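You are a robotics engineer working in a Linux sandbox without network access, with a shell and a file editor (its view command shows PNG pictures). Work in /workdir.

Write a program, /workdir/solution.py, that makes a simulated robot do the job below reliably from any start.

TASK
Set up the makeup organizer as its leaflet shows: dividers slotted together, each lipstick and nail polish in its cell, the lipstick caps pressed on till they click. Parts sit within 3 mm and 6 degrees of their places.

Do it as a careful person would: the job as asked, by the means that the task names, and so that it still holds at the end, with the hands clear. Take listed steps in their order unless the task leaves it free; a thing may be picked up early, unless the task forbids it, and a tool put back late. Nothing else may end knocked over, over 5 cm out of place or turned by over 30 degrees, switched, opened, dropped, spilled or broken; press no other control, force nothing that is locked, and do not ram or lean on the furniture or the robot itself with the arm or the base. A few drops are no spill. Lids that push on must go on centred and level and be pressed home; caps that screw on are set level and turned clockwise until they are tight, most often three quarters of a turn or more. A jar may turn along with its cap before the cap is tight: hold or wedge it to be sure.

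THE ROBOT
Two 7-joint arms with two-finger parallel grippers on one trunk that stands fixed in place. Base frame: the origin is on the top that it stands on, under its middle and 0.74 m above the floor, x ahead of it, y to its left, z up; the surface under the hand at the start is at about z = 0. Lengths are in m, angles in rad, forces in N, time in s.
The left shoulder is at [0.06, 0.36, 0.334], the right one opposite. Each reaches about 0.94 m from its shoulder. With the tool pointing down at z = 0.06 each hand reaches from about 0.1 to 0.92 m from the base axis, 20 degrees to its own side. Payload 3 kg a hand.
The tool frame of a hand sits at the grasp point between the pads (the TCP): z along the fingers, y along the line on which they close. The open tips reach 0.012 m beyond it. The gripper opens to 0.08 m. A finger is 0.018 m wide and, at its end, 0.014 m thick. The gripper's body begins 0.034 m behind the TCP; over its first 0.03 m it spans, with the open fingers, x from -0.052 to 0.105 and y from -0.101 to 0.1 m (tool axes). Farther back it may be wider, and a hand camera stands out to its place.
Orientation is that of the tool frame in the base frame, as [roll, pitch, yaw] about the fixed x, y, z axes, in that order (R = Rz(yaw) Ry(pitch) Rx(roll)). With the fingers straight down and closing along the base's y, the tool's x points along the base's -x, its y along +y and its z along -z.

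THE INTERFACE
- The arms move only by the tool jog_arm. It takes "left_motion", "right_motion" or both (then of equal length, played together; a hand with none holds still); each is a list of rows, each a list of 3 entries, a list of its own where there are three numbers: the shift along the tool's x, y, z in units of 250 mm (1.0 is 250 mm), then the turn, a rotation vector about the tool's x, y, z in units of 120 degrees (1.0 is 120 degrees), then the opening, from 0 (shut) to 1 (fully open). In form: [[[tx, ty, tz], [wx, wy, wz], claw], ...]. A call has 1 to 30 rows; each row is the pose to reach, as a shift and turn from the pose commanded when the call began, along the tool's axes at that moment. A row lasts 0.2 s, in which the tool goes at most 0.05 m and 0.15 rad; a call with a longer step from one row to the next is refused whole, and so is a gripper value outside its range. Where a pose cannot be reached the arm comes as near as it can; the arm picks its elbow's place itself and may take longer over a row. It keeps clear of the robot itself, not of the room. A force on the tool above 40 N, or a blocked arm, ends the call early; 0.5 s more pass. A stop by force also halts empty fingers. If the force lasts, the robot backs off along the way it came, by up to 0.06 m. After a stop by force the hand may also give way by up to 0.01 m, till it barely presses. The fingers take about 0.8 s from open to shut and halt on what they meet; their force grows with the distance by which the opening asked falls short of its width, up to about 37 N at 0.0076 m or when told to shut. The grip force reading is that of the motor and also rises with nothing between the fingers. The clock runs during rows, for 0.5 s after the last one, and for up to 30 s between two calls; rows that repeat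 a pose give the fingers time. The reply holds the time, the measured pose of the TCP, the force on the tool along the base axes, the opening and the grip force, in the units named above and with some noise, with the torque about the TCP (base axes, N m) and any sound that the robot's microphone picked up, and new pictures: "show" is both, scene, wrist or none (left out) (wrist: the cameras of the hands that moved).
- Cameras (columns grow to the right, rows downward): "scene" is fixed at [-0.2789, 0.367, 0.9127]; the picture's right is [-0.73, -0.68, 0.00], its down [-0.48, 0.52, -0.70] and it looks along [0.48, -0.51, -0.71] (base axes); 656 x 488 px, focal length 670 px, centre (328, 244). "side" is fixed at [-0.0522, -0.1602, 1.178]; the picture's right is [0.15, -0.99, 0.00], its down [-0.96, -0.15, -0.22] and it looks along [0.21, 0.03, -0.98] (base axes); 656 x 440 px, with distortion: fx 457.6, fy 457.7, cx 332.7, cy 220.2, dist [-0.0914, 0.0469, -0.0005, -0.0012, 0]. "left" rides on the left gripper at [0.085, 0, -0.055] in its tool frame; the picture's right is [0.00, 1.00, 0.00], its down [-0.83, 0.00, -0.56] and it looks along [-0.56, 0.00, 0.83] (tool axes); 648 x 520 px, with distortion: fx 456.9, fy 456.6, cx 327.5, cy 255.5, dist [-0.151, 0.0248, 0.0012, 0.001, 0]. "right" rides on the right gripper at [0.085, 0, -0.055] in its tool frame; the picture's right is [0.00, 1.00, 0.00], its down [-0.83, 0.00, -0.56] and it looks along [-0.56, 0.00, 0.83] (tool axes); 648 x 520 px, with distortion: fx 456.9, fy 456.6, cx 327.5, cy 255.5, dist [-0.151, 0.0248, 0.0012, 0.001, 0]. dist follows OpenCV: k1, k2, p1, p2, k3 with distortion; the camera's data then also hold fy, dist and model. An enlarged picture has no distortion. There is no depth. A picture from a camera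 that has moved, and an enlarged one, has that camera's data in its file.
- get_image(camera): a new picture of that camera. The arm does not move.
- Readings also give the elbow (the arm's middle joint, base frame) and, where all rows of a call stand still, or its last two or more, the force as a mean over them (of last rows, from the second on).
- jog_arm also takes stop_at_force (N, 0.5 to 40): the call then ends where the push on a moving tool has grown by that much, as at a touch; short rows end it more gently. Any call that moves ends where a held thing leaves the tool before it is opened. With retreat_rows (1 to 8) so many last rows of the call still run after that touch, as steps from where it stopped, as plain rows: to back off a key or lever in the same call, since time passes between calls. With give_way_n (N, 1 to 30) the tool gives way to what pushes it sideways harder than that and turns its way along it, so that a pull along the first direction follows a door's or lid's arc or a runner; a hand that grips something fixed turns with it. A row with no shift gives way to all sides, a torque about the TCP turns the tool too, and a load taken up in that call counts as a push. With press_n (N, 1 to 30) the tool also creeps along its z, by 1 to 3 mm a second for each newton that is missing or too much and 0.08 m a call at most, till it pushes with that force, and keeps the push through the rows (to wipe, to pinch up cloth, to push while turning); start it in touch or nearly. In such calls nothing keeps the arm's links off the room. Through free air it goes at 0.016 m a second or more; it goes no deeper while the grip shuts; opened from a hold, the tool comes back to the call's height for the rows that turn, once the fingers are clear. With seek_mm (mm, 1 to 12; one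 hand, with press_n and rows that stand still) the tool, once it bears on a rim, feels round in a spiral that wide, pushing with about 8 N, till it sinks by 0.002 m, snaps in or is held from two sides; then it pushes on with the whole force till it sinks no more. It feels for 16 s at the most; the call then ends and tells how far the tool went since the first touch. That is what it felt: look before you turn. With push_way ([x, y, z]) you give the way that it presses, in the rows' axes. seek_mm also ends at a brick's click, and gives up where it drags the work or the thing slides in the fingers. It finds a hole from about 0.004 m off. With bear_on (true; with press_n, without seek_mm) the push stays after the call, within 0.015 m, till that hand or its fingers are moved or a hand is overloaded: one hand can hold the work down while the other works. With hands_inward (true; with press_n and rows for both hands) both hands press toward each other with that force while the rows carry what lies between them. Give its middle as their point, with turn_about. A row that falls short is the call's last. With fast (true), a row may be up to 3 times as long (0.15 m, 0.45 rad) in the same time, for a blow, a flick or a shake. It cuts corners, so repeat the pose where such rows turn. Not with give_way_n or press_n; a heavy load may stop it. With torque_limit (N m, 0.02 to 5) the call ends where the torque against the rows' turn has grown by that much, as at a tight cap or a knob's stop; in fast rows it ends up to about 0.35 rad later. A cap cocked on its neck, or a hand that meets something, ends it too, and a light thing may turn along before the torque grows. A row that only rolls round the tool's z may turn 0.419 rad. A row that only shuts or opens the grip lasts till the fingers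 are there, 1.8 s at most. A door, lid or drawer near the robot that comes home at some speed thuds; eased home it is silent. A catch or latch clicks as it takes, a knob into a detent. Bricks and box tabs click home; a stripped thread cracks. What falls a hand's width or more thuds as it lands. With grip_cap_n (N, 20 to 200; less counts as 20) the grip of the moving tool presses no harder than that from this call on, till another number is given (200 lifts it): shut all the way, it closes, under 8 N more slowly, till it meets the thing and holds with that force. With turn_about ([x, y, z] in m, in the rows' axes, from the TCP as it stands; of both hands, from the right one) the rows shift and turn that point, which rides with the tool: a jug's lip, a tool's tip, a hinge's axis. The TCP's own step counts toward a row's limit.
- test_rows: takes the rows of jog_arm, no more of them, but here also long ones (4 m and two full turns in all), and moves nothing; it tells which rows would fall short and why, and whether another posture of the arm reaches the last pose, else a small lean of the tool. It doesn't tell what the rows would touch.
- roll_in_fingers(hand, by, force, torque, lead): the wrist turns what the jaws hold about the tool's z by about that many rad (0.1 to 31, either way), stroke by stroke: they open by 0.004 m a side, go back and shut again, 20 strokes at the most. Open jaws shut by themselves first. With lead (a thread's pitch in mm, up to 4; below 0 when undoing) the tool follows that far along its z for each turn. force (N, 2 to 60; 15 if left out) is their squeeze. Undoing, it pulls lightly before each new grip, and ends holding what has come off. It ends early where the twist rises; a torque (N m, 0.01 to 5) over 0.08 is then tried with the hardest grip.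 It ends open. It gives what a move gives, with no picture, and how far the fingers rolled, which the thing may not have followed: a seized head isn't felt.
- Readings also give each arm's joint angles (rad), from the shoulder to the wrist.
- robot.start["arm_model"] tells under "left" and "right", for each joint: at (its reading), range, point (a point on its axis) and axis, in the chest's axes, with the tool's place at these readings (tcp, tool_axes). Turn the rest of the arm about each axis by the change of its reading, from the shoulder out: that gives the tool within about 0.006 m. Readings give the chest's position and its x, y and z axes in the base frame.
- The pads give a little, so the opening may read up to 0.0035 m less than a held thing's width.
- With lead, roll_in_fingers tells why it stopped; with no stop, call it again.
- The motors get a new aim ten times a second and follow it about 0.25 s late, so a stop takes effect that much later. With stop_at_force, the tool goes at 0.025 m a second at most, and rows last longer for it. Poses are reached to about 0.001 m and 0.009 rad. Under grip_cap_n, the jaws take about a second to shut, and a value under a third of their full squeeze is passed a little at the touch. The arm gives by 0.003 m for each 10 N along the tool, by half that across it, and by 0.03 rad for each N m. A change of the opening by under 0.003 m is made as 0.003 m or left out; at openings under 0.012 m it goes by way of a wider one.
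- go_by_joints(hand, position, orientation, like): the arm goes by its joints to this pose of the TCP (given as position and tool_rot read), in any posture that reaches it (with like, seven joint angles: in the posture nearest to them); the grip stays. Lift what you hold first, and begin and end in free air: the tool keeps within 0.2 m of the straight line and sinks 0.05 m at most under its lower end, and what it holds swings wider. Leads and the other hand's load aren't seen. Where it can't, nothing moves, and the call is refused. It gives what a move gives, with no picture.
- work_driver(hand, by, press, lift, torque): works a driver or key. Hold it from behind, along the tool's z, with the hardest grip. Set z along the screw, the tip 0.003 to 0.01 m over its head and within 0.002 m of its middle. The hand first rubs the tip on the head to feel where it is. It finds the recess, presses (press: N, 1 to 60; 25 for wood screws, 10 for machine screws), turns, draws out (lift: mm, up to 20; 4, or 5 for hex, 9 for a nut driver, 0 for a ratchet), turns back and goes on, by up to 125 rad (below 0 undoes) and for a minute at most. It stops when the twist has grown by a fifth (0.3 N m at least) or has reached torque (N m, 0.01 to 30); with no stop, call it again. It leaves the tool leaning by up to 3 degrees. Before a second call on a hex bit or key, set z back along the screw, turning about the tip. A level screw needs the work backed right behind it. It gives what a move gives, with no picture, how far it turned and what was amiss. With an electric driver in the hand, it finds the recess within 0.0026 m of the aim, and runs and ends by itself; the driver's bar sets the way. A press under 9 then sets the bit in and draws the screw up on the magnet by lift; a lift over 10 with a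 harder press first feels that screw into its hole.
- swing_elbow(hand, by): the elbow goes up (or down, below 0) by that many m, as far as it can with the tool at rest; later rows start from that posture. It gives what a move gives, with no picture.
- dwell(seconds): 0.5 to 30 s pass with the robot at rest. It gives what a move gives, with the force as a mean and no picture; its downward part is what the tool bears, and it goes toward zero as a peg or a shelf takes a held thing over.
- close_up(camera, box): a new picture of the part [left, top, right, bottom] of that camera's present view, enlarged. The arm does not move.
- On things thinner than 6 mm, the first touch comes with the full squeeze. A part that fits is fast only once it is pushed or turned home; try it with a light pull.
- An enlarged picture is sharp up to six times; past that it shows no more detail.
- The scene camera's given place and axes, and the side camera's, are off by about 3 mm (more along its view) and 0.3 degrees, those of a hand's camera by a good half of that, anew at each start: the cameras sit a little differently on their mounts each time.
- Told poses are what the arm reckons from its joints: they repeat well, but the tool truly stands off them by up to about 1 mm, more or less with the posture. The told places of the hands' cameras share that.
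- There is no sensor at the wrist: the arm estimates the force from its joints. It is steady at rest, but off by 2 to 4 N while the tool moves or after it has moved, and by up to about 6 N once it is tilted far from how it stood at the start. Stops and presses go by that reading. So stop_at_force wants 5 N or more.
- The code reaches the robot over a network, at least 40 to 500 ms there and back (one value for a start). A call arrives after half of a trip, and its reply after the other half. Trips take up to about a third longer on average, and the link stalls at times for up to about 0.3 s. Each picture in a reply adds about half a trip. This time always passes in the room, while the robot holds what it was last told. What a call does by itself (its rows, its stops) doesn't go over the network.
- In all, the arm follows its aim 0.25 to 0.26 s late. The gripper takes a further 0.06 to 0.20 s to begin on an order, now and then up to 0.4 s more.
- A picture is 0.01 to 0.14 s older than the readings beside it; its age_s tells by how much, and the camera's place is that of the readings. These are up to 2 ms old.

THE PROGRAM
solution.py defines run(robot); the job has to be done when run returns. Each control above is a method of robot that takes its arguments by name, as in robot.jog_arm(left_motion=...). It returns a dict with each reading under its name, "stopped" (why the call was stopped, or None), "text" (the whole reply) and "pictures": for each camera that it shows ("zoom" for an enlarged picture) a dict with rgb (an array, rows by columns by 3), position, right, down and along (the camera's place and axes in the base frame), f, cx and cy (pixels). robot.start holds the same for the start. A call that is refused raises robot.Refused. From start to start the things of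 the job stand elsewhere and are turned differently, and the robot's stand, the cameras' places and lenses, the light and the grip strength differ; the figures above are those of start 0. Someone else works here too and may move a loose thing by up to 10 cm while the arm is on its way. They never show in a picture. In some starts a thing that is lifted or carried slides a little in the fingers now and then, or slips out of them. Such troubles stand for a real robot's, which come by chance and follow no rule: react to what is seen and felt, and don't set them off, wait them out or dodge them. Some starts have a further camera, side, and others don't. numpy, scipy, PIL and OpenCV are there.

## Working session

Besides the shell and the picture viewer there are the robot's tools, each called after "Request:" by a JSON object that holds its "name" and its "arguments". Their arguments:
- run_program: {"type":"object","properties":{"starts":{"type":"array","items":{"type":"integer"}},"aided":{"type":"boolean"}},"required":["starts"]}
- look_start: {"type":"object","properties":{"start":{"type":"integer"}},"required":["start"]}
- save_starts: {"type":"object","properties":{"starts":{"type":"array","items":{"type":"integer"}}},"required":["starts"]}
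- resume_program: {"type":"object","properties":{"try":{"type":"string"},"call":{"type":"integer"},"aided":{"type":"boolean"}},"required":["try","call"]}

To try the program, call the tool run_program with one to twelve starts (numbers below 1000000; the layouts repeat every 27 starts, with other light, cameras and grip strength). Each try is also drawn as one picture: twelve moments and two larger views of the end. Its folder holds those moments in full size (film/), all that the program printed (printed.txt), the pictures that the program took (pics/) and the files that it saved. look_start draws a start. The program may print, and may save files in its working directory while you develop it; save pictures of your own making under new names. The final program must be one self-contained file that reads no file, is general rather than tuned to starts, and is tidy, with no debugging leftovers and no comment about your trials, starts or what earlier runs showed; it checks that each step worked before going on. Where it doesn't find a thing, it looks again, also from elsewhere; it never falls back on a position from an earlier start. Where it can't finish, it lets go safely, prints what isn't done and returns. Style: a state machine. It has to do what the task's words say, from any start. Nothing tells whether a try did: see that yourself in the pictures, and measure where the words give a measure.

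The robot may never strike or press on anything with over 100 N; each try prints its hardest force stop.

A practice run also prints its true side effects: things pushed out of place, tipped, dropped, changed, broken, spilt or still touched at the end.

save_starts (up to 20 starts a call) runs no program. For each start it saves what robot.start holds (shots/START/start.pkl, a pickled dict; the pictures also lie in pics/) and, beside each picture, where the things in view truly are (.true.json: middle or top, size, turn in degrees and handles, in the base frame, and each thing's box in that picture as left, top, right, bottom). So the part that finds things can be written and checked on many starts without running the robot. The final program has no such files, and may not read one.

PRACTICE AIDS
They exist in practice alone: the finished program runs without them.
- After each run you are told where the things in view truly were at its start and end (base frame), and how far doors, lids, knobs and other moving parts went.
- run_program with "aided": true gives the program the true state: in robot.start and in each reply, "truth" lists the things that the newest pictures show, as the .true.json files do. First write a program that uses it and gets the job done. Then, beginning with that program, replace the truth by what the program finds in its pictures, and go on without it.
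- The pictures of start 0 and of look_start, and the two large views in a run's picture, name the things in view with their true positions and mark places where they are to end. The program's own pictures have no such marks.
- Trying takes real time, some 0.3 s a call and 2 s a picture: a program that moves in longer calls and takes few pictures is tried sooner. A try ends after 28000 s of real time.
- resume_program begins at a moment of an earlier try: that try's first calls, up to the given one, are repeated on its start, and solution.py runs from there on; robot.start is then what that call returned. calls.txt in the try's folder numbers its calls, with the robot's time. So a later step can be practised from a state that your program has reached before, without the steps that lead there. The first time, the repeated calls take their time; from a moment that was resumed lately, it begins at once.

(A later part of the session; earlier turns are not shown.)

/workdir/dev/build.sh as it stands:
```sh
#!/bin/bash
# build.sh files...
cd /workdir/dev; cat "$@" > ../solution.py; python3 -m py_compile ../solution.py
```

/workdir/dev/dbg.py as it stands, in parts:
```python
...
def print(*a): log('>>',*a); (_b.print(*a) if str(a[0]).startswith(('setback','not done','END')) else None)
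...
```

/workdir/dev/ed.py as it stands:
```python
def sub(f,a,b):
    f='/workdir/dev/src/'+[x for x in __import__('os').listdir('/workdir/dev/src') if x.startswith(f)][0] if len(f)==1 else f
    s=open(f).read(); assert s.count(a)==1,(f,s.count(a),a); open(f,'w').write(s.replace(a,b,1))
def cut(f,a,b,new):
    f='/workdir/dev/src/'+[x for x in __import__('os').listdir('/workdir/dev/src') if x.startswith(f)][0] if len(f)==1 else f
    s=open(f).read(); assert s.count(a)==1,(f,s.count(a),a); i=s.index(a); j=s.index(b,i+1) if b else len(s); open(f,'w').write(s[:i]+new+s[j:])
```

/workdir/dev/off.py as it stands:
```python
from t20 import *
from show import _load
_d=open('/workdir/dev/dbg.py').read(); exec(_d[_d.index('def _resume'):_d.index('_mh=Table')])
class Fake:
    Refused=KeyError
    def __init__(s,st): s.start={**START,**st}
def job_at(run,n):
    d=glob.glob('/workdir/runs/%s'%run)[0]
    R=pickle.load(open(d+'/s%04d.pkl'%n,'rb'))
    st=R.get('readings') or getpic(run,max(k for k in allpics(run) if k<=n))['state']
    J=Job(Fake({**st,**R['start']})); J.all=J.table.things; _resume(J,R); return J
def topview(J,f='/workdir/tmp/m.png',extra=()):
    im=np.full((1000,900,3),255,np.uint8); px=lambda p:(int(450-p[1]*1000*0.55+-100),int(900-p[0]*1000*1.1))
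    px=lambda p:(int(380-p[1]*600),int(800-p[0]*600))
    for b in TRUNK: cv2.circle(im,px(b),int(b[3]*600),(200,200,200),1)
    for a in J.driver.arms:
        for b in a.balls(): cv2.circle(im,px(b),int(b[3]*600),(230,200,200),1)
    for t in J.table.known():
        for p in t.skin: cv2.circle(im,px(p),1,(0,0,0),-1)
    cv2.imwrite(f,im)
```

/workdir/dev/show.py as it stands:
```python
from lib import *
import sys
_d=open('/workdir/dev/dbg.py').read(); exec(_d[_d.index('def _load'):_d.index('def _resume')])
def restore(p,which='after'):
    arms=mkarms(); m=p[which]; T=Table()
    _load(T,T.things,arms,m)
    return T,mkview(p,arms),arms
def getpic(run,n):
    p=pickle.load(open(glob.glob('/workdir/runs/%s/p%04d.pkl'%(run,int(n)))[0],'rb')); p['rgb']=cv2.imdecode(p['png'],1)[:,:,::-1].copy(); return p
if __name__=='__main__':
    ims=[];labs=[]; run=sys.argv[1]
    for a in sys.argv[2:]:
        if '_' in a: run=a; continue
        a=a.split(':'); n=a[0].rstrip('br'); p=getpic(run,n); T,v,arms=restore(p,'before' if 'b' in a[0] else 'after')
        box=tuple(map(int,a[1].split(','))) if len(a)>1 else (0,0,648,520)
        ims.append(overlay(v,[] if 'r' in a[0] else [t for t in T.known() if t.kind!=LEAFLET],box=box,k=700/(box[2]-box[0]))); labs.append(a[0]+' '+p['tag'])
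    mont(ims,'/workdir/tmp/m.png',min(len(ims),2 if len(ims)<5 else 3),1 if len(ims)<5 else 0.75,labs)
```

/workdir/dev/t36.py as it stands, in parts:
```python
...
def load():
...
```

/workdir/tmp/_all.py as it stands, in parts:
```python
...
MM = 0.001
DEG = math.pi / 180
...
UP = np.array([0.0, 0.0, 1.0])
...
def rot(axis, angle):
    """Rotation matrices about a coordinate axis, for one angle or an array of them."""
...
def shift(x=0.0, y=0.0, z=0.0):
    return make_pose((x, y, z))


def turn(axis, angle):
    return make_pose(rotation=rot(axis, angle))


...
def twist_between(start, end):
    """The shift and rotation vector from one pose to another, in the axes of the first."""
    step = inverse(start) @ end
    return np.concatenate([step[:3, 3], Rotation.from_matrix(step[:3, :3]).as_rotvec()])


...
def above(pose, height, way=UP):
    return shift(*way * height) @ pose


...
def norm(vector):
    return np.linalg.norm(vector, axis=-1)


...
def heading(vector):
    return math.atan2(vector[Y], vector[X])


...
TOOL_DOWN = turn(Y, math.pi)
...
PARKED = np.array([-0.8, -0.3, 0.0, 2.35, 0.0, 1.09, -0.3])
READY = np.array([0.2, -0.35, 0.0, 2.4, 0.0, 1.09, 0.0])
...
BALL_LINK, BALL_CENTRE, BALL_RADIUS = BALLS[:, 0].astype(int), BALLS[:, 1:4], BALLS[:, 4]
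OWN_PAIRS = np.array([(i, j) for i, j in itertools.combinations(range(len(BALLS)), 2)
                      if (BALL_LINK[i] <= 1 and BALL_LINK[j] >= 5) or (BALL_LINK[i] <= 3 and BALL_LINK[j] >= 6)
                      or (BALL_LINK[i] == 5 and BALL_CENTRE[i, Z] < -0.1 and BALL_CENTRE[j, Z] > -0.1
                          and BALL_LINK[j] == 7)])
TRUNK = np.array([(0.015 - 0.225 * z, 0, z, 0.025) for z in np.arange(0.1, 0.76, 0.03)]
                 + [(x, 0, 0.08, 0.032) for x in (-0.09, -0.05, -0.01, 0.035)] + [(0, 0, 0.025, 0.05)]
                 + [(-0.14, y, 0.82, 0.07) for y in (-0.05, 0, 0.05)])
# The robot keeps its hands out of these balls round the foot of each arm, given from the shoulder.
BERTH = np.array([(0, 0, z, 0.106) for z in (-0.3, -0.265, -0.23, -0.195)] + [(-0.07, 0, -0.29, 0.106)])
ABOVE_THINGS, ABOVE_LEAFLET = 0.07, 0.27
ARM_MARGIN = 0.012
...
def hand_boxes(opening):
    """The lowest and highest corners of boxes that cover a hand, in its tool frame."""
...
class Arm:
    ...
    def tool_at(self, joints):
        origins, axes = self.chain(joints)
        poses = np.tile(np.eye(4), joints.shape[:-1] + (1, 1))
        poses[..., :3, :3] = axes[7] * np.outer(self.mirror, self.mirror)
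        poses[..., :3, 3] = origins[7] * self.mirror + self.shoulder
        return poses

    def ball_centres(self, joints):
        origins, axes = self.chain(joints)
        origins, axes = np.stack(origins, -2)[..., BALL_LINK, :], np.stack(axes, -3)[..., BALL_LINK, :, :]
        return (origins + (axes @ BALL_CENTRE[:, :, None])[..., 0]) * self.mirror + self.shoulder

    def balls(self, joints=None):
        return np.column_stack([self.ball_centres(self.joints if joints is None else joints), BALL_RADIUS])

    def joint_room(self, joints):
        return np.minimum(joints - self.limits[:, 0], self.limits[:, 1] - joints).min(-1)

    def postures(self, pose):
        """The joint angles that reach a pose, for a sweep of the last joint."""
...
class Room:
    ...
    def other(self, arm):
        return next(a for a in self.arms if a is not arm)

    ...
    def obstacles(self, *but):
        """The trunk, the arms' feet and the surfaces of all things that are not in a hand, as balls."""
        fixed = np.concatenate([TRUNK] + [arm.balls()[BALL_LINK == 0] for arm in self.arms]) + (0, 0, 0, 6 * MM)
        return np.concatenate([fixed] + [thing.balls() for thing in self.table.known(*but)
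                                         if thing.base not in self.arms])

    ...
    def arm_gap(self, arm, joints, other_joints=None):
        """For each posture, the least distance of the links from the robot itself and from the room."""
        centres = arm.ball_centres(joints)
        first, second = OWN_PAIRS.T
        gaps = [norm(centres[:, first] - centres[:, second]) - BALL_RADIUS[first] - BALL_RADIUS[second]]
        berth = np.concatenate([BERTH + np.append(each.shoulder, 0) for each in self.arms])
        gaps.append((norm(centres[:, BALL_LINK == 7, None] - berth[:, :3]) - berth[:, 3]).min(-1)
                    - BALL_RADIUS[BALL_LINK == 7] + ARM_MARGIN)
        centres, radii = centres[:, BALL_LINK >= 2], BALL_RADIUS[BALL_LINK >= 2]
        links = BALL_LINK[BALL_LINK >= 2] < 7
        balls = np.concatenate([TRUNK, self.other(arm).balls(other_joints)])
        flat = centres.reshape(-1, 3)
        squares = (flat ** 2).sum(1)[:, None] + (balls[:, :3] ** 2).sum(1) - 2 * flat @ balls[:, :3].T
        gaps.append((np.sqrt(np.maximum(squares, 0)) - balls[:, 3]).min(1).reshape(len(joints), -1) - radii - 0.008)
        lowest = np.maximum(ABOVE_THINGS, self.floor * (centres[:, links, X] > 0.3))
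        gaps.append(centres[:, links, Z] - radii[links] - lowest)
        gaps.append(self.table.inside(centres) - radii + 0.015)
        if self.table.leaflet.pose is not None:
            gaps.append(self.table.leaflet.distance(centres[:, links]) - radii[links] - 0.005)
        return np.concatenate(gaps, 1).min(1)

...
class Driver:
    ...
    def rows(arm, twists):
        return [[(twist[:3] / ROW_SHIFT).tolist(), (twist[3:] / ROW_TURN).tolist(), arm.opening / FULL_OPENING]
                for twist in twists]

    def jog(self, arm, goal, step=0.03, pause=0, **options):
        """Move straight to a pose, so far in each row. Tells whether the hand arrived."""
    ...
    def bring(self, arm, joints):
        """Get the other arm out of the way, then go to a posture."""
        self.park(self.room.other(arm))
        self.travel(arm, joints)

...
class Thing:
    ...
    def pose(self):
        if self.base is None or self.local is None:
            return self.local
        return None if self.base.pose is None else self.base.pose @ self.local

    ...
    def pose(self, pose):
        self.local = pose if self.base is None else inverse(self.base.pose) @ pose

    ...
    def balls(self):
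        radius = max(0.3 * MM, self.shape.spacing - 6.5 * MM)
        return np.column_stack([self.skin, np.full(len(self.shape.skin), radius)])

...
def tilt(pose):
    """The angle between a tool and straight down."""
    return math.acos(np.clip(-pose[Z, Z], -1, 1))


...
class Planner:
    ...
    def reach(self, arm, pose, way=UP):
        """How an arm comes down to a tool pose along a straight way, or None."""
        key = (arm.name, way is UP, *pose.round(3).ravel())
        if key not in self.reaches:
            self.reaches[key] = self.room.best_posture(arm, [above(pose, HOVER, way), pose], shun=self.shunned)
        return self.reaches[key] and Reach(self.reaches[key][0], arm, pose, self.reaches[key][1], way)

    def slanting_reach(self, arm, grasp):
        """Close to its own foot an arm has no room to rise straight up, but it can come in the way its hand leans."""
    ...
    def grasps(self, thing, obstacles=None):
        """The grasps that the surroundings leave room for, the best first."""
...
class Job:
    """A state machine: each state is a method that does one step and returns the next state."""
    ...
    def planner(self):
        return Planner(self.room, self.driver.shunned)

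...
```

Request:
{"name": "resume_program", "arguments": {"try": "022_start15", "call": 628, "aided": true}}

```text
start 15: the program ran to its end; ended at 1168 s after 16 calls; force stops 0; side effects: none; picture: runs/024_start15/film.png
truly, at the start (base frame, m): makeup organizer middle [0.369, -0.114, 0.017], turned -92.0 degrees; long divider middle [0.353, 0.094, 0.022], turned -73.0 degrees; short divider middle [0.315, 0.082, 0.022], turned -73.0 degrees; short divider middle [0.277, 0.071, 0.022], turned -73.0 degrees; short divider middle [0.238, 0.059, 0.022], turned -73.0 degrees; red lipstick middle [0.249, -0.055, 0.033], turned -15.0 degrees; red nail polish middle [0.351, -0.339, 0.036], turned -85.0 degrees; pink lipstick middle [0.256, -0.103, 0.033], turned -43.0 degrees; pink nail polish middle [0.192, -0.35, 0.036], turned 11.0 degrees; orange lipstick middle [0.285, -0.479, 0.033], turned -125.0 degrees; orange nail polish middle [0.614, -0.295, 0.036], turned 112.0 degrees; purple lipstick middle [0.191, -0.141, 0.033], turned -55.0 degrees; purple nail polish middle [0.288, -0.334, 0.036], turned -37.0 degrees; lipstick cap middle [0.263, -0.228, 0.012], turned 24.0 degrees; lipstick cap middle [0.467, -0.113, 0.012], turned -141.0 degrees; lipstick cap middle [0.115, -0.237, 0.012], turned -140.0 degrees
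truly, at the end (base frame, m): makeup organizer middle [0.369, -0.114, 0.017], turned -92.0 degrees; long divider middle [0.365, -0.114, 0.024], turned -92.0 degrees; short divider middle [0.368, -0.115, 0.024], turned -2.0 degrees; short divider middle [0.371, -0.074, 0.024], turned -2.0 degrees; short divider middle [0.367, -0.154, 0.024], turned -2.0 degrees; red lipstick middle [0.351, -0.055, 0.043], turned 118.0 degrees; red nail polish middle [0.351, -0.339, 0.036], turned -85.0 degrees; pink lipstick middle [0.349, -0.093, 0.043], turned -31.0 degrees; pink nail polish middle [0.192, -0.35, 0.036], turned 11.0 degrees; orange lipstick middle [0.348, -0.134, 0.043], turned -52.0 degrees; orange nail polish middle [0.614, -0.295, 0.036], turned 112.0 degrees; purple lipstick middle [0.346, -0.174, 0.043], turned 77.0 degrees; purple nail polish middle [0.288, -0.334, 0.036], turned -37.0 degrees; lipstick cap middle [0.349, -0.093, 0.063], turned -41.0 degrees; lipstick cap middle [0.351, -0.055, 0.063], turned -37.0 degrees; lipstick cap middle [0.348, -0.134, 0.063], turned -61.0 degrees
start 1142.9 [153.3 -492.0 58.1] [-2.543  0.157  1.567  3.03  -0.52   0.764 -2.993] [ 1.9 -1.5 -0.7] right hand out of reach, approached as far as the arm can: row 23 (row 23: the arm would meet the robot's body; short by 0.004 m and 0.0 rad)
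hover 1150.0 [191.8 -514.8 102.4] [-2.627  0.977  1.553  2.848 -1.007  1.475 -2.534] [ 1.1 -0.7  0.2] 
refused 0.06 it found no way there; nothing moved
feel True 1153.9 [170.7 -501.0 77.5] [-2.656  0.4    1.632  2.965 -0.714  0.986 -2.824] [ 2.3 -0.7 -0.8] 
refused 0.04 it found no way there; nothing moved
feel True 1156.7 [154.7 -490.9 58.2] [-2.536  0.159  1.569  3.03  -0.52   0.766 -2.99 ] [ 1.4 -1.6  0.2] 
refused 0.02 it found no way there; nothing moved
feel False 1157.9 [154.7 -490.8 58.1] [-2.538  0.159  1.569  3.03  -0.522  0.766 -2.99 ] [ 1.2 -1.6  0.2] right hand out of reach, approached as far as the arm can: row 2 (row 2: the arm would meet the robot's body; short by 0.006 m and 0.0 rad)
refused 0.01 it found no way there; nothing moved
feel False 1159.2 [154.7 -490.8 58.1] [-2.538  0.159  1.569  3.03  -0.522  0.766 -2.99 ] [ 1.3 -1.6  0.2] right hand out of reach, approached as far as the arm can: row 2 (row 2: the arm would meet the robot's body; short by 0.006 m and 0.0 rad)
refused 0.0 it found no way there; nothing moved
feel False 1160.4 [154.6 -490.8 58.1] [-2.538  0.159  1.569  3.03  -0.522  0.766 -2.99 ] [ 1.4 -1.6  0. ] right hand out of reach, approached as far as the arm can: row 2 (row 2: the arm would meet the robot's body; short by 0.006 m and 0.0 rad)
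shut 0.0 1162.1 [154.6 -490.8 58.1] [-2.536  0.159  1.567  3.03  -0.522  0.766 -2.99 ] [ 1.2 -1.6  0.1] 
rise 1167.6 [226.0 -536.7 142.9] [-2.667  0.574  1.806  2.775 -0.616  1.286 -2.793] [ 0.3 -1.1 -2.7] 
END t=1168 real=28 setbacks=0
```

```bash
cd /workdir/dev; cat > /tmp/a.py <<'EOF'
from off import *
np.set_printoptions(precision=0,suppress=True,linewidth=220)
ok,bad=pickle.load(open('/workdir/tmp/gbj.pkl','rb'))
allok,_,stops=pickle.load(open('/workdir/tmp/gbj2.pkl','rb'))
J=job_at('022_start15',616); A={a.name:a for a in J.driver.arms}
def feat(h,q):
    b=A[h].balls(q); D=norm(b[:,None,:3]-b[:,:3])-b[:,None,3]-b[:,3]
    return np.r_[D[9,21:29],D[5,21:29]]*1e3
f=lambda q:' '.join('%.2f'%x for x in q)
L=sorted([(feat(h,q)[:8].min(),r,n,h,q) for r,n,h,q in ok],key=lambda x:x[0])[:8]
for d,r,n,h,q in L: print('ok ',r,n,feat(h,q),f(q))
L=sorted([(feat(h,q)[8:].min(),r,n,h,q) for r,n,h,q in ok],key=lambda x:x[0])[:5]
for d,r,n,h,q in L: print('ok5',r,n,feat(h,q),f(q))
for r,h,q,*_ in bad+stops:
    if feat(h,q).min()<120: print('B' if _ else 'S',r,feat(h,q),f(q))
for q in ([-2.655,0.963,1.463,2.905,-1.108,1.422,-2.53],[-2.656,0.4,1.632,2.965,-0.714,0.986,-2.824],[1.67,1.398,-1.208,2.948,1.337,1.541,1.963]): print(feat('right',np.array(q)))
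EOF
./py /tmp/a.py | awk '!s[$0]++'
```

```text
ok  022_start17 710 [102.  60.  28.  15.  28.  80. 133. 148. 220. 188. 169. 167. 180. 239. 282. 299.] -2.17 0.91 1.57 2.86 -1.00 1.44 -2.62
ok  022_start15 624 [104.  61.  29.  17.  30.  83. 135. 150. 222. 190. 171. 171. 184. 242. 284. 302.] -2.62 0.98 1.55 2.85 -1.01 1.48 -2.54
ok  022_start19 410 [132. 123. 131. 131. 122. 115.  36.  32. 162. 131. 114. 108. 112. 154. 101.  94.] -1.18 -0.18 0.26 2.97 -2.73 -0.28 -1.02
ok  019_start17 273 [111.  71.  43.  33.  45.  95. 164. 160. 229. 201. 186. 188. 201. 254. 321. 318.] -1.27 0.38 1.51 2.81 -0.92 0.48 -3.35
ok  022_start3 619 [123.  82.  53.  44.  59. 115. 126.  99. 238. 206. 186. 189. 207. 271. 282. 258.] -0.98 0.73 1.35 2.75 -2.01 0.54 1.42
ok  022_start17 718 [103.  71.  54.  46.  50.  81. 148. 164. 221. 199. 190. 192. 200. 240. 299. 318.] -2.48 0.58 1.62 2.85 -0.66 1.14 -2.66
ok  019_start14 439 [ 87.  99. 128. 131. 112.  51. 117. 120. 192. 225. 268. 278. 257. 189. 231. 228.] -0.94 -0.32 1.11 2.99 1.33 0.99 0.35
ok  022_start21 866 [118.  82.  59.  52.  62. 107. 146. 170. 235. 209. 197. 200. 214. 266. 298. 324.] -2.33 1.18 1.65 2.77 -0.86 1.71 -2.36
ok5 019_start2 341 [195. 223. 262. 271. 252. 192. 215. 238.  78.  86. 113. 115.  96.  37.  83. 102.] 1.40 1.56 -1.53 3.00 1.01 1.86 1.99
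ok5 022_start2 361 [197. 225. 265. 273. 255. 196. 219. 243.  80.  88. 115. 118.  99.  40.  86. 105.] 1.38 1.53 -1.53 2.99 0.99 1.84 2.00
ok5 022_start2 586 [154. 176. 211. 218. 200. 144. 131. 104. 145. 146. 163. 165. 154. 133.  93.  54.] -0.70 -0.13 -0.07 2.96 2.60 0.37 0.25
ok5 022_start20 363 [186. 159. 145. 141. 142. 181. 254. 261.  90.  70.  69.  64.  57.  55. 142. 147.] 0.50 -0.34 -0.97 3.00 -0.48 0.65 -2.73
ok5 022_start0 30 [237. 230. 238. 247. 252. 271. 196. 192. 129. 102.  92.  90.  95. 124.  62.  57.] 1.77 0.16 -1.17 2.74 -2.72 -0.36 -0.34
B 022_start0 [ 86.  37. -10. -36. -11.  52.  86. 102. 204. 162. 130. 122. 136. 208. 232. 244.] -0.40 1.61 1.65 2.95 -1.49 2.53 -3.13
B 022_start0 [ 87.  43.   9.  -8.   3.  51.  93. 115. 191. 148. 115. 105. 117. 188. 221. 232.] -0.71 0.89 2.04 2.99 -1.23 1.82 -3.31
B 022_start0 [ 86.  41.   3. -17.  -2.  51.  86. 108. 194. 152. 118. 108. 121. 193. 223. 234.] -0.67 1.14 1.97 2.98 -1.31 2.05 -3.27
B 022_start0 [ 84.  39.   3. -16.  -2.  47.  95. 113. 194. 152. 119. 109. 121. 192. 226. 237.] -0.60 0.79 1.93 2.99 -1.24 1.75 -3.29
B 022_start17 [105.  56.  12.  -5.  17.  84. 127. 114. 223. 184. 157. 154. 171. 243. 278. 266.] -1.32 0.60 1.52 2.84 -1.56 0.62 1.60
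B 022_start19 [ 83.  38.   0. -20.  -4.  47.  81. 103. 201. 164. 137. 130. 141. 203. 218. 241.] -2.02 1.58 1.58 2.96 -1.08 2.09 -2.33
B 022_start19 [ 80.  39.  10.  -6.   2.  40.  84. 107. 195. 159. 135. 128. 135. 193. 218. 242.] -2.07 1.22 1.73 2.99 -0.94 1.80 -2.49
B 022_start21 [ 81.  36.   0. -20.  -5.  42.  74.  97. 198. 162. 136. 129. 138. 198. 208. 233.] -2.61 1.70 1.58 2.98 -1.03 2.14 -2.16
B 022_start21 [ 78.  38.  10.  -5.   2.  37.  77. 102. 193. 157. 133. 125. 132. 189. 210. 234.] -2.64 1.35 1.75 3.00 -0.91 1.87 -2.31
S 022_start15robot [ 72.  39.  23.  11.  11.  27. 109. 114. 188. 166. 157. 153. 151. 180. 254. 266.] -2.53 0.15 1.56 3.03 -0.51 0.76 -3.00
S 022_start17robot [110.  62.  20.   4.  26.  94. 134. 120. 228. 191. 165. 163. 182. 253. 287. 274.] -1.35 0.61 1.52 2.81 -1.56 0.56 1.61
S 022_start17robot [ 72.  39.  23.  12.  11.  26. 109. 114. 188. 163. 152. 147. 146. 180. 252. 264.] -2.13 0.12 1.62 3.03 -0.55 0.75 -3.06
S 022_start17robot [ 82.  46.  25.  12.  15.  42. 122. 124. 182. 170. 173. 171. 164. 172. 254. 265.] -1.83 0.15 1.04 3.03 -0.36 0.66 -2.95
S 022_start21robot [ 76.  42.  24.  13.  13.  33.  84. 109. 185. 151. 127. 119. 123. 176. 207. 231.] -2.71 1.07 1.92 3.03 -0.79 1.65 -2.46
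S 022_start21robot [ 73.  39.  22.  11.  11.  28. 104. 116. 188. 159. 143. 136. 138. 179. 239. 256.] -2.47 0.43 1.73 3.03 -0.65 1.04 -2.77
[ 94.  48.   9.  -9.   8.  65. 121. 131. 211. 176. 152. 148. 161. 223. 266. 280.]
[ 83.  47.  25.  14.  17.  47. 120. 131. 201. 173. 158. 154. 159. 203. 265. 279.]
[201. 234. 278. 289. 270. 205. 244. 255.  91. 108. 141. 146. 126.  59. 114. 116.]
```

```bash
cd /workdir/dev; cat > /tmp/a.py <<'EOF'
from off import *
np.set_printoptions(precision=0,suppress=True,linewidth=220)
ok,bad=pickle.load(open('/workdir/tmp/gbj.pkl','rb'))
allok,_,stops=pickle.load(open('/workdir/tmp/gbj2.pkl','rb'))
J=job_at('022_start15',616); A={a.name:a for a in J.driver.arms}
def bg(boxes,pose,balls):
    local=((balls[:,:3]-pose[:3,3])@pose[:3,:3])[:,None]; be=np.maximum(boxes[:,0]-local,local-boxes[:,1])
    D=norm(np.maximum(be,0))-balls[:,3:]; return D
def feat(h,q):
    a=A[h]; b=a.balls(q); mv=BALL_LINK>=2; feet=np.concatenate([x.balls()[BALL_LINK==0] for x in A.values()])
    def near(balls,mv):
        D=norm(b[mv,None,:3]-balls[:,:3])-b[mv,None,3]-balls[:,3]; i,j=np.unravel_index(D.argmin(),D.shape); return D.min()*1e3,np.flatnonzero(mv)[i],j
    D=bg(hand_boxes(0.04),a.tool_at(q),feet); i,j=np.unravel_index(D.argmin(),D.shape)
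    D2=norm(b[:,None,:3]-b[:,:3])-b[:,None,3]-b[:,3]
    return np.array([*near(TRUNK,mv),*near(feet,BALL_LINK>=5),D.min()*1e3,j,i,D2[BALL_LINK==2][:,BALL_LINK==5].min()*1e3])
f=lambda q:' '.join('%.2f'%x for x in q)
F=[(feat(h,q),h,q) for h,q in allok]
for c in (0,3,6,9):
    print('col',c)
    for x,h,q in sorted(F,key=lambda x:x[0][c])[:9]: print('   ',x,h,A[h].tool_at(q)[:3,3]*1e3)
for r,h,q,*_ in bad+stops:
    if feat(h,q)[9]>16 and 'other' not in r: print('B' if _ else 'S',r,feat(h,q),A[h].tool_at(q)[:3,3]*1e3)
EOF
./py /tmp/a.py | awk '!s[$0]++'
```

```text
col 0
    [ 20.  28.   8.  88.  34.   9.  77.   0.   9. 121.] left [ 156. -155.  208.]
    [ 25.  24.   8.  60.  30.   9.  36.   2.   8. 167.] left [  64. -202.  113.]
    [ 25.  24.   8.  60.  30.   9.  36.   2.   8. 167.] left [  67. -201.  112.]
    [ 25.  25.   7.  54.  32.   9.  33.   2.   9. 168.] left [  48. -228.  138.]
    [ 26.  25.   7.  54.  32.   9.  33.   2.   9. 168.] left [  49. -228.  137.]
    [ 29.  25.   7.  54.  32.   9.  33.   2.   9. 169.] left [  49. -228.  139.]
    [ 30.  25.   7.  55.  32.   9.  34.   2.   9. 169.] left [  49. -227.  138.]
    [ 31.  24.   7.  39.  28.   9.  40.   1.   9. 184.] left [ 191. -127.  102.]
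    [ 31.  24.   7.  39.  28.   9.  41.   1.   9. 184.] left [ 191. -126.  101.]
col 3
    [ 36.  24.   6.  32.  28.   9.  31.   1.   9. 187.] left [ 208. -166.  102.]
    [ 31.  24.   5.  34.  28.   9.  39.   1.   8. 187.] left [ 191. -126.   53.]
    [ 36.  24.   6.  36.  28.   9.  41.   1.   8. 188.] left [ 205. -133.   95.]
    [ 33.  24.   7.  38.  28.   9.  40.   1.   9. 183.] left [ 200. -125.  107.]
    [ 33.  24.   7.  39.  28.   9.  40.   1.   9. 183.] left [ 200. -125.  108.]
    [ 39.  25.   4.  41.  28.   9.  51.   1.   8. 185.] left [ 207. -103.   95.]
    [ 37.  25.   4.  43.  28.   9.  53.   1.   8. 185.] left [ 206. -102.   95.]
col 6
    [166.  15.  12.  44.  34.   7.  27.   0.   7. 208.] left [ 212. -330.   53.]
    [201.  33.  26.  63.  32.   8.  33.   2.   8. 204.] left [ 166. -297.  103.]
    [172.  15.  13.  49.  34.   7.  33.   0.   8. 204.] left [ 211. -330.  102.]
    [193.  33.  26.  68.  32.   7.  35.   5.   5. 210.] left [ 167. -297.   52.]
col 9
    [271.  35.  26. 112.  25.   4. 191.   4.   3.   4.] left [386. 197. 114.]
    [316.   8.   7.  94.  25.   9.  77.   6.   5.  13.] right [ 189. -464.   53.]
    [319.   8.   7. 115.  34.   7.  77.   6.   7.  14.] right [ 199. -443.  106.]
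    [316.   8.   7. 132.  34.   7. 112.   6.   7.  15.] right [ 245. -448.  102.]
    [52. 28.  6. 61. 34.  9. 60.  0.  9. 15.] right [ 200. -187.  158.]
    [81. 28.  7. 71. 34.  9. 72.  0.  9. 16.] right [ 222. -186.  194.]
    [321.   8.   7. 138.  25.   9. 114.   6.   7.  17.] right [ 192. -514.  102.]
    [272.  34.  26. 139.  25.   4. 193.   0.   2.  33.] left [374. 202. 103.]
    [205.  33.  26. 121.  25.   4. 194.   4.   2.  44.] left [351. 100. 102.]
B 019_start15 [ 78.  24.  13. 138.  32.   9. 110.   2.   9. 160.] [ 133. -194.  255.]
B 022_start12 [ 58.  24.   6.  30.  28.   9.  29.   1.   9. 190.] [ 206. -168.  102.]
B 022_start12 [ 62.  25.   5.  30.  28.   9.  29.   1.   9. 191.] [ 206. -168.  102.]
B 022_start12 [ 58.  25.   5.  30.  28.   9.  29.   1.   9. 189.] [ 206. -168.  102.]
B 022_start15 [ 79.  24.  13. 137.  32.   9. 110.   2.   9. 160.] [ 133. -196.  256.]
S 019_start17robot [ 28.  25.   5.  53.  29.   9.  29.   2.   8. 171.] [  48. -229.  100.]
S 019_start17robot [ 25.  25.   5.  53.  29.   9.  29.   2.   8. 170.] [  48. -229.  101.]
S 019_start17robot [ 25.  25.   5.  53.  29.   9.  29.   2.   8. 170.] [  48. -229.  100.]
S 022_start12robot [ 36.  24.   6.  32.  28.   9.  29.   0.   8. 187.] [ 206. -168.  102.]
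S 022_start12robot [ 59.  25.   5.  29.  28.   9.  28.   1.   9. 190.] [ 207. -168.  103.]
S 022_start12robot [ 62.  25.   5.  29.  28.   9.  29.   1.   9. 191.] [ 207. -168.  102.]
S 022_start12robot [ 48.  25.   4.  40.  28.   9.  36.   0.   7. 187.] [ 212. -157.   96.]
S 022_start12robot [ 62.  25.   5.  31.  28.   9.  32.   1.   9. 190.] [ 209. -163.  101.]
S 022_start17robot [ 28.  25.   5.  53.  29.   9.  29.   2.   8. 171.] [  49. -229.  100.]
S 022_start20robot [197.  33.  26.  62.  32.   8.  32.   2.   8. 204.] [ 165. -296.   93.]
S 022_start20robot [200.  33.  26.  62.  32.   8.  33.   2.   8. 207.] [ 166. -298.   94.]
S 022_start3robot [ 74.  22.  11.  50.  34.   7.  27.   2.   8. 169.] [  79. -227.   89.]
S 022_start3robot [ 69.  25.   6.  51.  34.   7.  27.   2.   8. 164.] [  81. -227.   89.]
```

```bash
cd /workdir/dev; cat t34.py; cat ed.py; cat t37.py
```

```text
# teleport the rest of the job from a saved state; optional random re-placement of one cap
from off import *
import multiprocessing as mp
def play(J,verbose=False,stop=None):
    T=J.table; out=[]
    for step in range(40):
        place=next((p for p in J.places if not p.is_done()),None)
        if place is None or (stop and stop()): return True,out
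        placed=[p.occupant() for p in J.places]; things=[p for p in place.parts if p in T.parts and p not in placed]
        t0=time.time()
        try: pick,pl=J.next_pick(things,place)
        except Setback as e: return False,out+[str(e)]
        th=pick.grasp.thing; arm=pick.reach.arm; P=J.planner(); J.picks[th]+=1
        put=pl and P.put_in(arm,pick.grasp,pl)
        if put:
            th.put_on(T.tray,pl.nearest_pose(th))
            if pl.kind==CAP: T.parts.remove(th); pl.lipstick.become(CAPPED)
            if verbose or pick.cost>4: out.append('%s %.1f'%(th.name[-8:],pick.cost))
        else:
            use,put=P.put_aside(arm,pick.grasp,pl)
            if put is None: return False,out+['no put']
            th.put_on(None,put.pose@pick.grasp.hold)
            out.append('%s%s %s w%.0f c%.1f/%.1f u%.1f up%.0f (%.0fs)'%('EARLY/CLEAR '*(pl is None),th.name[-8:],arm.name[0],pick.grasp.width*1e3,pick.cost,put.cost,use,th.pose[2,2],time.time()-t0))
    return False,out+['endless']
def first_state(run):
    for f in sorted(glob.glob('/workdir/runs/%s/s*.pkl'%run)):
        R=pickle.load(open(f,'rb'))
        if R['state']=='approach': return int(f[-8:-4])
def whole(run):
    J=job_at(run,first_state(run))
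    for p in J.table.parts: p.examined=True
    if J.table.high[0]==0.69: J.table.high[0]=J.table.leaflet.skin[:,0].max()+0.05
    t0=time.time(); ok,out=play(J); return run,ok,'%.0fs'%(time.time()-t0),out
if __name__=='__main__':
    with mp.Pool(2) as P:
        for r in P.imap(whole,sys.argv[1:]): print(*r,flush=True)
def sub(f,a,b):
    f='/workdir/dev/src/'+[x for x in __import__('os').listdir('/workdir/dev/src') if x.startswith(f)][0] if len(f)==1 else f
    s=open(f).read(); assert s.count(a)==1,(f,s.count(a),a); open(f,'w').write(s.replace(a,b,1))
def cut(f,a,b,new):
    f='/workdir/dev/src/'+[x for x in __import__('os').listdir('/workdir/dev/src') if x.startswith(f)][0] if len(f)==1 else f
    s=open(f).read(); assert s.count(a)==1,(f,s.count(a),a); i=s.index(a); j=s.index(b,i+1) if b else len(s); open(f,'w').write(s[:i]+new+s[j:])
from off import *
def last_state(run): return int(sorted(glob.glob('/workdir/runs/%s/s*.pkl'%run))[-1][-8:-4])
def why(J,th,show=8):
    P=J.planner(); G=P.grasps(th); print('  ',th.name,th.middle.round(3),'axis',th.pose[:3,2].round(2),'grasps',len(G))
    k=0
    for g in G:
        r=[P.reach(a,g.pose) or P.slanting_reach(a,g) for a in J.driver.arms]
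        if any(r) and k<show: k+=1; print('      w%.0f tilt %.0f cam %.0f cost %.1f'%(g.width*1e3,tilt(g.pose)/DEG,heading(g.pose[:3,0])/DEG,g.cost),[x and float(round(x.cost,1)) for x in r])
if __name__=='__main__':
  for run,w in(('019_start2',.736),('019_start3',.738),('019_start15',.736),('019_start17',.688)):
    J=job_at(run,last_state(run)); J.table.high[0]=w; print(run)
    for th in J.table.parts:
        if th.base is None and (th.kind==CAP or th.middle[0]>0.6): why(J,th,4)
```

```bash
cd /workdir/dev; grep -c "^TAKE" /workdir/runs/0{14,15,18,19,21,22}*/log.txt | awk -F: '{s+=$2} END{print s" takes"}'; grep -H "slipped\|left the tool\|thud" /workdir/runs/*/log.txt | cut -c15-230 | head -30; ./sm 022_start19 3000
```

```text
688 takes
015_start10/log.txt:    #377 696.6 go_ r p[434.1 -169.2 221.4] F[-0.6, -0.2, -1.1] gap 0.0/14 heard: thud, thud | stopped (right hand): the held thing left the tool; the commanded pose is now the measured one
015_start10/log.txt:>> setback: the lipstick cap slipped out of the fingers
015_start4/log.txt:    #520 978.2 jog r p[455.2 -485.6 102.7] F[-0.2, -1.7, -2.4] gap 0.0/13 stopped in row 4 (right hand): the held thing left the tool; the commanded pose is now the measured one
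015_start4/log.txt:>> setback: the lipstick cap slipped out of the fingers
015_start6/log.txt:    #558 1083.1 jog r p[200.0 14.6 60.4] F[0.4, -0.7, 1.9] gap 0.0/24 stopped in row 14 (right hand): the held thing left the tool; the commanded pose is now the measured one
015_start6/log.txt:>> setback: the lipstick cap slipped out of the fingers
018_start10/log.txt:    #621 1045.7 jog r p[406.0 -357.7 83.8] F[-0.4, 0.0, -1.4] gap 0.0/22 stopped in row 3 (right hand): the held thing left the tool; the commanded pose is now the measured one
018_start10/log.txt:>> setback: the lipstick cap slipped out of the fingers
018_start10/log.txt:    #959 1736.7 jog r p[351.3 61.0 105.3] F[0.7, 0.2, -0.1] gap 0.0/22 stopped in row 11 (right hand): the held thing left the tool; the commanded pose is now the measured one
018_start10/log.txt:>> setback: the red nail polish slipped out of the fingers
019_start0/log.txt:    #749 1269.5 go_ r p[208.4 -45.4 102.5] F[-0.9, 1.9, 1.0] gap 0.0/29 stopped (right hand): the held thing left the tool; the commanded pose is now the measured one
019_start0/log.txt:>> setback: the lipstick cap slipped out of the fingers
019_start0/log.txt:    #934 1570.6 jog l p[338.5 -25.3 102.3] F[0.1, 1.9, 0.4] gap 0.0/28 stopped in row 4 (left hand): the held thing left the tool; the commanded pose is now the measured one
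019_start0/log.txt:>> setback: the lipstick cap slipped out of the fingers
022_start19/log.txt:    #797 1476.3 go_ r p[306.1 -56.2 180.2] F[2.1, 0.1, -2.4] gap 0.0/30 stopped (right hand): the held thing left the tool; the commanded pose is now the measured one
022_start19/log.txt:>> setback: the pink nail polish slipped out of the fingers
== 022_start19 ; #72 long L0|in 0.3; #107 short L0|in 11.8!|slip(0.4,0.5,-2.26)|in 22.2!|in 0.4; #167 short L0|in -0.0; #200 short R0|slip(-0.6,-0.4,-0.32)|in 0.4; #239 red lip L0|in -0.0; #276 pink lip L0|in -0.0; #306 orange lip R25|slip(-0.5,2.6,-0.08)|in 1.9; #342 purple lip R39|REF|miss|REF|miss|REF|miss|!!right arm found no way; #356 purple lip L39|in 0.3; #418 cap L46|slip(1.0,1.1,-0.04)|in 9.9|pr0.0; #475 cap L0|LOST cap|FOUND cap [436.7 -174.0 11.5] up [-1.     0.    -0.001]  [-0.3 0.0 -0.5] 90/90|!!things near the cap have moved; #487 cap L12|slip(-0.5,0.6,-6.24)|SD505 cap L6|slip(-0.8,0.6,-3.16); #514 cap R38|in 10.2|pr0.3; #569 cap R46|SD589 cap R46; #598 cap R38|in 10.5|pr0.2; #650 cap L25|SD672 cap L25; #681 cap R38|in 10.0|pr-0.0; #739 red pol L0|in 0.2; #775 pink pol R0|slip(2.1,13.0,-0.25)|LOST pink pol|!!pink pol slipped out of the fingers|SEARCH #797 [1476s]|FOUND pink pol [270.0 -41.4 35.6] up [-0.  0.  1.]  [-3.0 2.6 -20.4] 0/47; #803 pink pol L0|!!things near the pink pol have moved; #808 pink pol L0|!!things near the pink pol have moved; #818 pink pol L0|!!things near the pink pol have moved; #822 pink pol L0|!!things near the pink pol have moved; #832 pink pol L0|!!things near the pink pol have moved; #842 pink pol L0|!!hand met something on its way to the pink pol; #854 pink pol R0|!!things near the pink pol have moved|END stopped by dev hook|END t=1638 real=2319 setbacks=12
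```

```bash
cd /workdir/dev; cat > /tmp/e.py <<'EOF'
from ed import *
sub('b',"if (BALL_LINK[i] <= 1 and BALL_LINK[j] >= 5) or","if (BALL_LINK[i] <= 2 and BALL_LINK[j] >= 5) or")
cut('b',"# The robot keeps its hands out of these balls","ABOVE_THINGS, ABOVE","""# The robot keeps further from the feet of its arms than from their other links.
BALL_BERTH = BALL_RADIUS + 0.021 * (BALL_LINK == 0)
""")
cut('b',"        fixed = np.concatenate([TRUNK] + [arm.balls()[BALL_LINK == 0]","        return np.concatenate([fixed]",
"""        feet = np.concatenate([arm.balls()[BALL_LINK == 0] for arm in self.arms])
        fixed = np.concatenate([TRUNK + (0, 0, 0, 6 * MM), feet + (0, 0, 0, 32 * MM)])
""")
cut('b',"        gaps = [norm(centres[:, first] - centres[:, second])","        centres, radii = centres[:, BALL_LINK >= 2]",
"""        gaps = [norm(centres[:, first] - centres[:, second]) - BALL_BERTH[first] - BALL_BERTH[second]]
""")
sub('b',"""        balls = np.concatenate([TRUNK, self.other(arm).balls(other_joints)])
""","""        balls = np.concatenate([TRUNK + (0, 0, 0, 8 * MM), self.other(arm).balls(other_joints)])
        balls[len(TRUNK):, 3] = np.maximum(BALL_BERTH, BALL_RADIUS + 8 * MM)
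""")
sub('b',"reshape(len(joints), -1) - radii - 0.008)","reshape(len(joints), -1) - radii)")
EOF
./py /tmp/e.py; ./build.sh src/*.py dbg.py; cat > /tmp/a.py <<'EOF'
from off import *
np.set_printoptions(precision=1,suppress=True,linewidth=220)
allok,bad,stops=pickle.load(open('/workdir/tmp/gbj2.pkl','rb'))
J=job_at('022_start15',616); A={a.name:a for a in J.driver.arms}
def own(h,q):
    c=A[h].ball_centres(q); i,j=OWN_PAIRS.T; d=norm(c[i]-c[j])-BALL_BERTH[i]-BALL_BERTH[j]; return d.min()*1e3,*OWN_PAIRS[d.argmin()]
print(np.array(sorted(own(h,q) for h,q in allok)[:30]).T)
print([round(J.room.arm_gap(A[h],q[None],PARKED)[0]*1e3) for r,h,q,*_ in bad+stops])
EOF
./py /tmp/a.py; export OMP_NUM_THREADS=1; timeout 570 ./py t34.py 022_start15 022_start17 022_start21 022_start19
```

```text
[[ 4.3 12.6 13.8 14.7 15.1 16.2 16.6 30.4 30.8 32.  32.2 33.  34.6 37.  37.6 40.3 41.4 42.9 44.4 44.6 45.4 46.2 46.2 48.3 49.9 50.8 51.1 51.2 51.2 52.4]
 [ 9.   9.   9.   9.   9.   9.   9.   4.   4.   9.   9.   9.   9.   5.   5.   5.   4.   5.   9.   9.   6.   9.   9.   3.   4.   3.   4.   9.   3.   9. ]
 [24.  24.  24.  24.  24.  24.  24.  30.  30.  28.  31.  24.  31.  26.  26.  26.  28.  26.  24.  24.  24.  24.  24.  33.  35.  35.  35.  26.  33.  24. ]]
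[26, -36, -8, -17, -16, -16, -16, 9, 9, 9, 9, 9, 9, 9, 9, 9, 25, -5, -5, -5, -20, -6, -20, -20, -5, -20, 20, 17, 11, 17, 10, 11, 2, 8, 2, 8, 2, 19, 10, 2, 11, 20, 4, 11, 12, 28, 31, 13, 11, 29, 30]
022_start15 False 101s ['EARLY/CLEAR tick cap l w24 c3.6/1.8 u2.0 up0 (20s)', 'tick cap 6.0', 'tick cap l w24 c2.9/0.5 u2.0 up0 (8s)', 'no way to take the lipstick cap']
022_start17 True 130s ['tick cap l w35 c3.8/1.1 u2.0 up0 (18s)', 'tick cap 4.0', 'tick cap l w42 c5.4/1.5 u2.0 up0 (13s)', 'tick cap r w42 c6.6/2.0 u2.0 up0 (5s)']
022_start21 False 117s ['tick cap 4.4', 'tick cap r w24 c2.2/1.6 u2.0 up0 (11s)', 'tick cap r w24 c2.7/1.3 u2.0 up0 (14s)', 'no way to take the orange nail polish']
022_start19 True 202s ['lipstick 4.1', 'tick cap l w24 c2.2/0.7 u2.0 up0 (21s)', 'tick cap 4.1', 'tick cap r w24 c3.0/1.2 u2.0 up0 (13s)', 'tick cap l w24 c3.5/0.5 u2.0 up0 (28s)']
```

```bash
cd /workdir/dev; cat > t42.py <<'EOF'
from t37 import *
np.set_printoptions(precision=2,suppress=True,linewidth=220)
def terms(room,arm,joints):
    centres=arm.ball_centres(joints); first,second=OWN_PAIRS.T
    own=norm(centres[:,first]-centres[:,second])-BALL_BERTH[first]-BALL_BERTH[second]
    mv=np.flatnonzero(BALL_LINK>=2); c,r=centres[:,mv],BALL_RADIUS[mv]
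    balls=np.concatenate([TRUNK+(0,0,0,8*MM),room.other(arm).balls(PARKED)]); balls[len(TRUNK):,3]=np.maximum(BALL_BERTH,BALL_RADIUS+8*MM)
    D=norm(c[:,:,None]-balls[:,:3])-balls[:,3]-r[:,None]
    links=BALL_LINK[mv]<7; low=c[:,links,Z]-r[links]-ABOVE_THINGS
    g=room.arm_gap(arm,joints,PARKED); k=g.argmax(); i,j=np.unravel_index(D[k].argmin(),D[k].shape)
    return 'gap %.0f own %.0f%s ext %.0f(%d,%s) low %.0f q%s'%(g[k]*1e3,own[k].min()*1e3,OWN_PAIRS[own[k].argmin()],D[k].min()*1e3,mv[i],'T%d'%j if j<len(TRUNK) else j-len(TRUNK),low[k].min()*1e3,joints[k]),g[k]
def diag(J,th,top=14,clear=True):
    if clear:
        for p in list(J.table.parts):
            if p is not th and p.base is None: J.table.parts.remove(p)
    P=J.planner(); G=P.grasps(th); out=[]
    for g in G:
        for a in J.driver.arms:
            q=a.postures(g.pose); q=q[a.joint_room(q)>0.04]
            if len(q):
                s,v=terms(J.room,a,q); r=P.reach(a,g.pose) or P.slanting_reach(a,g) if v>ARM_MARGIN else None
                out.append((bool(r),v,'%s w%.0f pitch %.0f cam %.0f %s => %s'%(a.name[0],g.width*1e3,tilt(g.pose)/DEG*np.sign(g.pose[2,0]),heading(g.pose[:3,0])/DEG,s,r and round(r.cost,1))))
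    print(th.name,th.middle,len(G),'grasps',len(out),'with ik',sum(o[0] for o in out),'ok')
    for o in sorted(out,key=lambda o:(-o[0],-o[1]))[:top]: print('  ',o[2])
if __name__=='__main__':
    J=job_at('022_start15',616); diag(J,J.grasp.thing)
    J=job_at('022_start21',849); diag(J,J.grasp.thing)
EOF
./py t42.py
```

```text
lipstick cap [ 0.12 -0.47  0.01] 2 grasps 2 with ik 0 ok
   r w42 pitch -34 cam -68 gap 21 own 45[ 0 32] ext 265(9,T6) low 21 q[-0.9   0.69 -0.28  2.57 -2.78 -0.54 -0.37] => None
   r w42 pitch 52 cam 112 gap 6 own 6[ 2 35] ext 308(8,T7) low 23 q[ 2.8  -0.45  2.56  2.86  0.5   0.91 -0.33] => None
orange nail polish [ 0.16 -0.43  0.04] 6 grasps 4 with ik 0 ok
   r w17 pitch 52 cam 156 gap 9 own 9[ 3 35] ext 217(9,T7) low 71 q[-0.17  0.12 -0.31  2.95 -0.03  0.98 -0.05] => None
   r w17 pitch 52 cam 141 gap 9 own 9[ 3 35] ext 237(9,T7) low 71 q[-0.52  0.11 -0.1   2.95  0.06  0.99 -0.01] => None
   r w17 pitch -39 cam -39 gap -34 own -34[ 5 24] ext 206(9,T7) low 89 q[ 0.36 -1.68 -1.94  2.96 -1.39  2.03 -2.13] => None
   r w17 pitch -39 cam -24 gap -36 own -36[ 5 24] ext 208(9,T7) low 102 q[ 0.52 -1.63 -1.9   2.96 -1.39  2.04 -2.25] => None
```

```bash
cd /workdir/dev; cat > exp9.py <<'EOF'
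import re
def _exp(s):
    D=s.driver; left,arm=D.arms; out=[]
    for a in D.arms: D.jog(a,above(a.aim,max(0,0.35-a.pose[Z,3])))
    D.bring(arm,READY)
    for phi,pitch,dy,z,op in itertools.product((-60,-20,40),(-34,38,46,52,60,66),(0,30,-30),(0.017,0.06),(0.03,0.06)):
        if (dy==-30 and phi!=-20) or (op==0.06 and phi!=-20): continue
        rad=rot(Z,phi*DEG)[:,X]; R=turn(Z,(phi+dy+(180 if pitch<0 else 0))*DEG)@TOOL_DOWN@turn(Y,pitch*DEG)
        rs=np.r_[0.26,np.arange(0.19,0.075,-0.004)]
        poses=[shift(*(arm.shoulder*(1,1,0)+rad*r+UP*z))@R for r in rs]
        arm.opening=op
        try: t=D.robot.r.test_rows(right_motion=D.rows(arm,[twist_between(arm.aim,p) for p in poses]))['text']
        except D.robot.Refused as e: t='REF '+str(e)
        out.append((phi,pitch,dy,z,op,poses,t))
    pickle.dump(out,open('probe.pkl','wb'))
Job.survey=_exp
EOF
./build.sh src/*.py dbg.py exp9.py
```

```text
(no output)
```

Request:
{"name": "run_program", "arguments": {"starts": [0], "aided": true}}

```text
start 0: the program ran to its end; ended at 24 s after 127 calls; force stops 0; side effects: none; picture: runs/025_start0/film.png
truly, at the start (base frame, m): makeup organizer middle [0.223, -0.211, 0.017], turned 176.0 degrees; long divider middle [0.37, 0.174, 0.022], turned -90.0 degrees; short divider middle [0.33, 0.174, 0.022], turned -90.0 degrees; short divider middle [0.29, 0.174, 0.022], turned -90.0 degrees; short divider middle [0.25, 0.174, 0.022], turned -90.0 degrees; red lipstick middle [0.301, -0.115, 0.033], turned 129.0 degrees; red nail polish middle [0.393, -0.152, 0.036], turned -4.0 degrees; pink lipstick middle [0.553, -0.507, 0.033], turned 6.0 degrees; pink nail polish middle [0.22, -0.526, 0.036], turned 25.0 degrees; orange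 lipstick middle [0.094, -0.17, 0.033], turned -32.0 degrees; orange nail polish middle [0.332, -0.471, 0.036], turned -71.0 degrees; purple lipstick middle [0.374, -0.276, 0.033], turned -32.0 degrees; purple nail polish middle [0.284, -0.346, 0.036], turned 152.0 degrees; lipstick cap middle [0.303, 0.005, 0.012], turned -3.0 degrees; lipstick cap middle [0.357, -0.082, 0.012], turned -132.0 degrees; lipstick cap middle [0.356, -0.332, 0.012], turned -12.0 degrees
truly, at the end (base frame, m): makeup organizer middle [0.223, -0.211, 0.017], turned 176.0 degrees; long divider middle [0.37, 0.174, 0.022], turned -90.0 degrees; short divider middle [0.33, 0.174, 0.022], turned -90.0 degrees; short divider middle [0.29, 0.174, 0.022], turned -90.0 degrees; short divider middle [0.25, 0.174, 0.022], turned -90.0 degrees; red lipstick middle [0.301, -0.115, 0.033], turned 129.0 degrees; red nail polish middle [0.393, -0.152, 0.036], turned -4.0 degrees; pink lipstick middle [0.553, -0.507, 0.033], turned 6.0 degrees; pink nail polish middle [0.22, -0.526, 0.036], turned 25.0 degrees; orange lipstick middle [0.094, -0.17, 0.033], turned -32.0 degrees; orange nail polish middle [0.332, -0.471, 0.036], turned -71.0 degrees; purple lipstick middle [0.374, -0.276, 0.033], turned -32.0 degrees; purple nail polish middle [0.284, -0.346, 0.036], turned 152.0 degrees; lipstick cap middle [0.303, 0.005, 0.012], turned -3.0 degrees; lipstick cap middle [0.357, -0.082, 0.012], turned -132.0 degrees; lipstick cap middle [0.356, -0.332, 0.012], turned -12.0 degrees
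END t=12 real=71 setbacks=0
```

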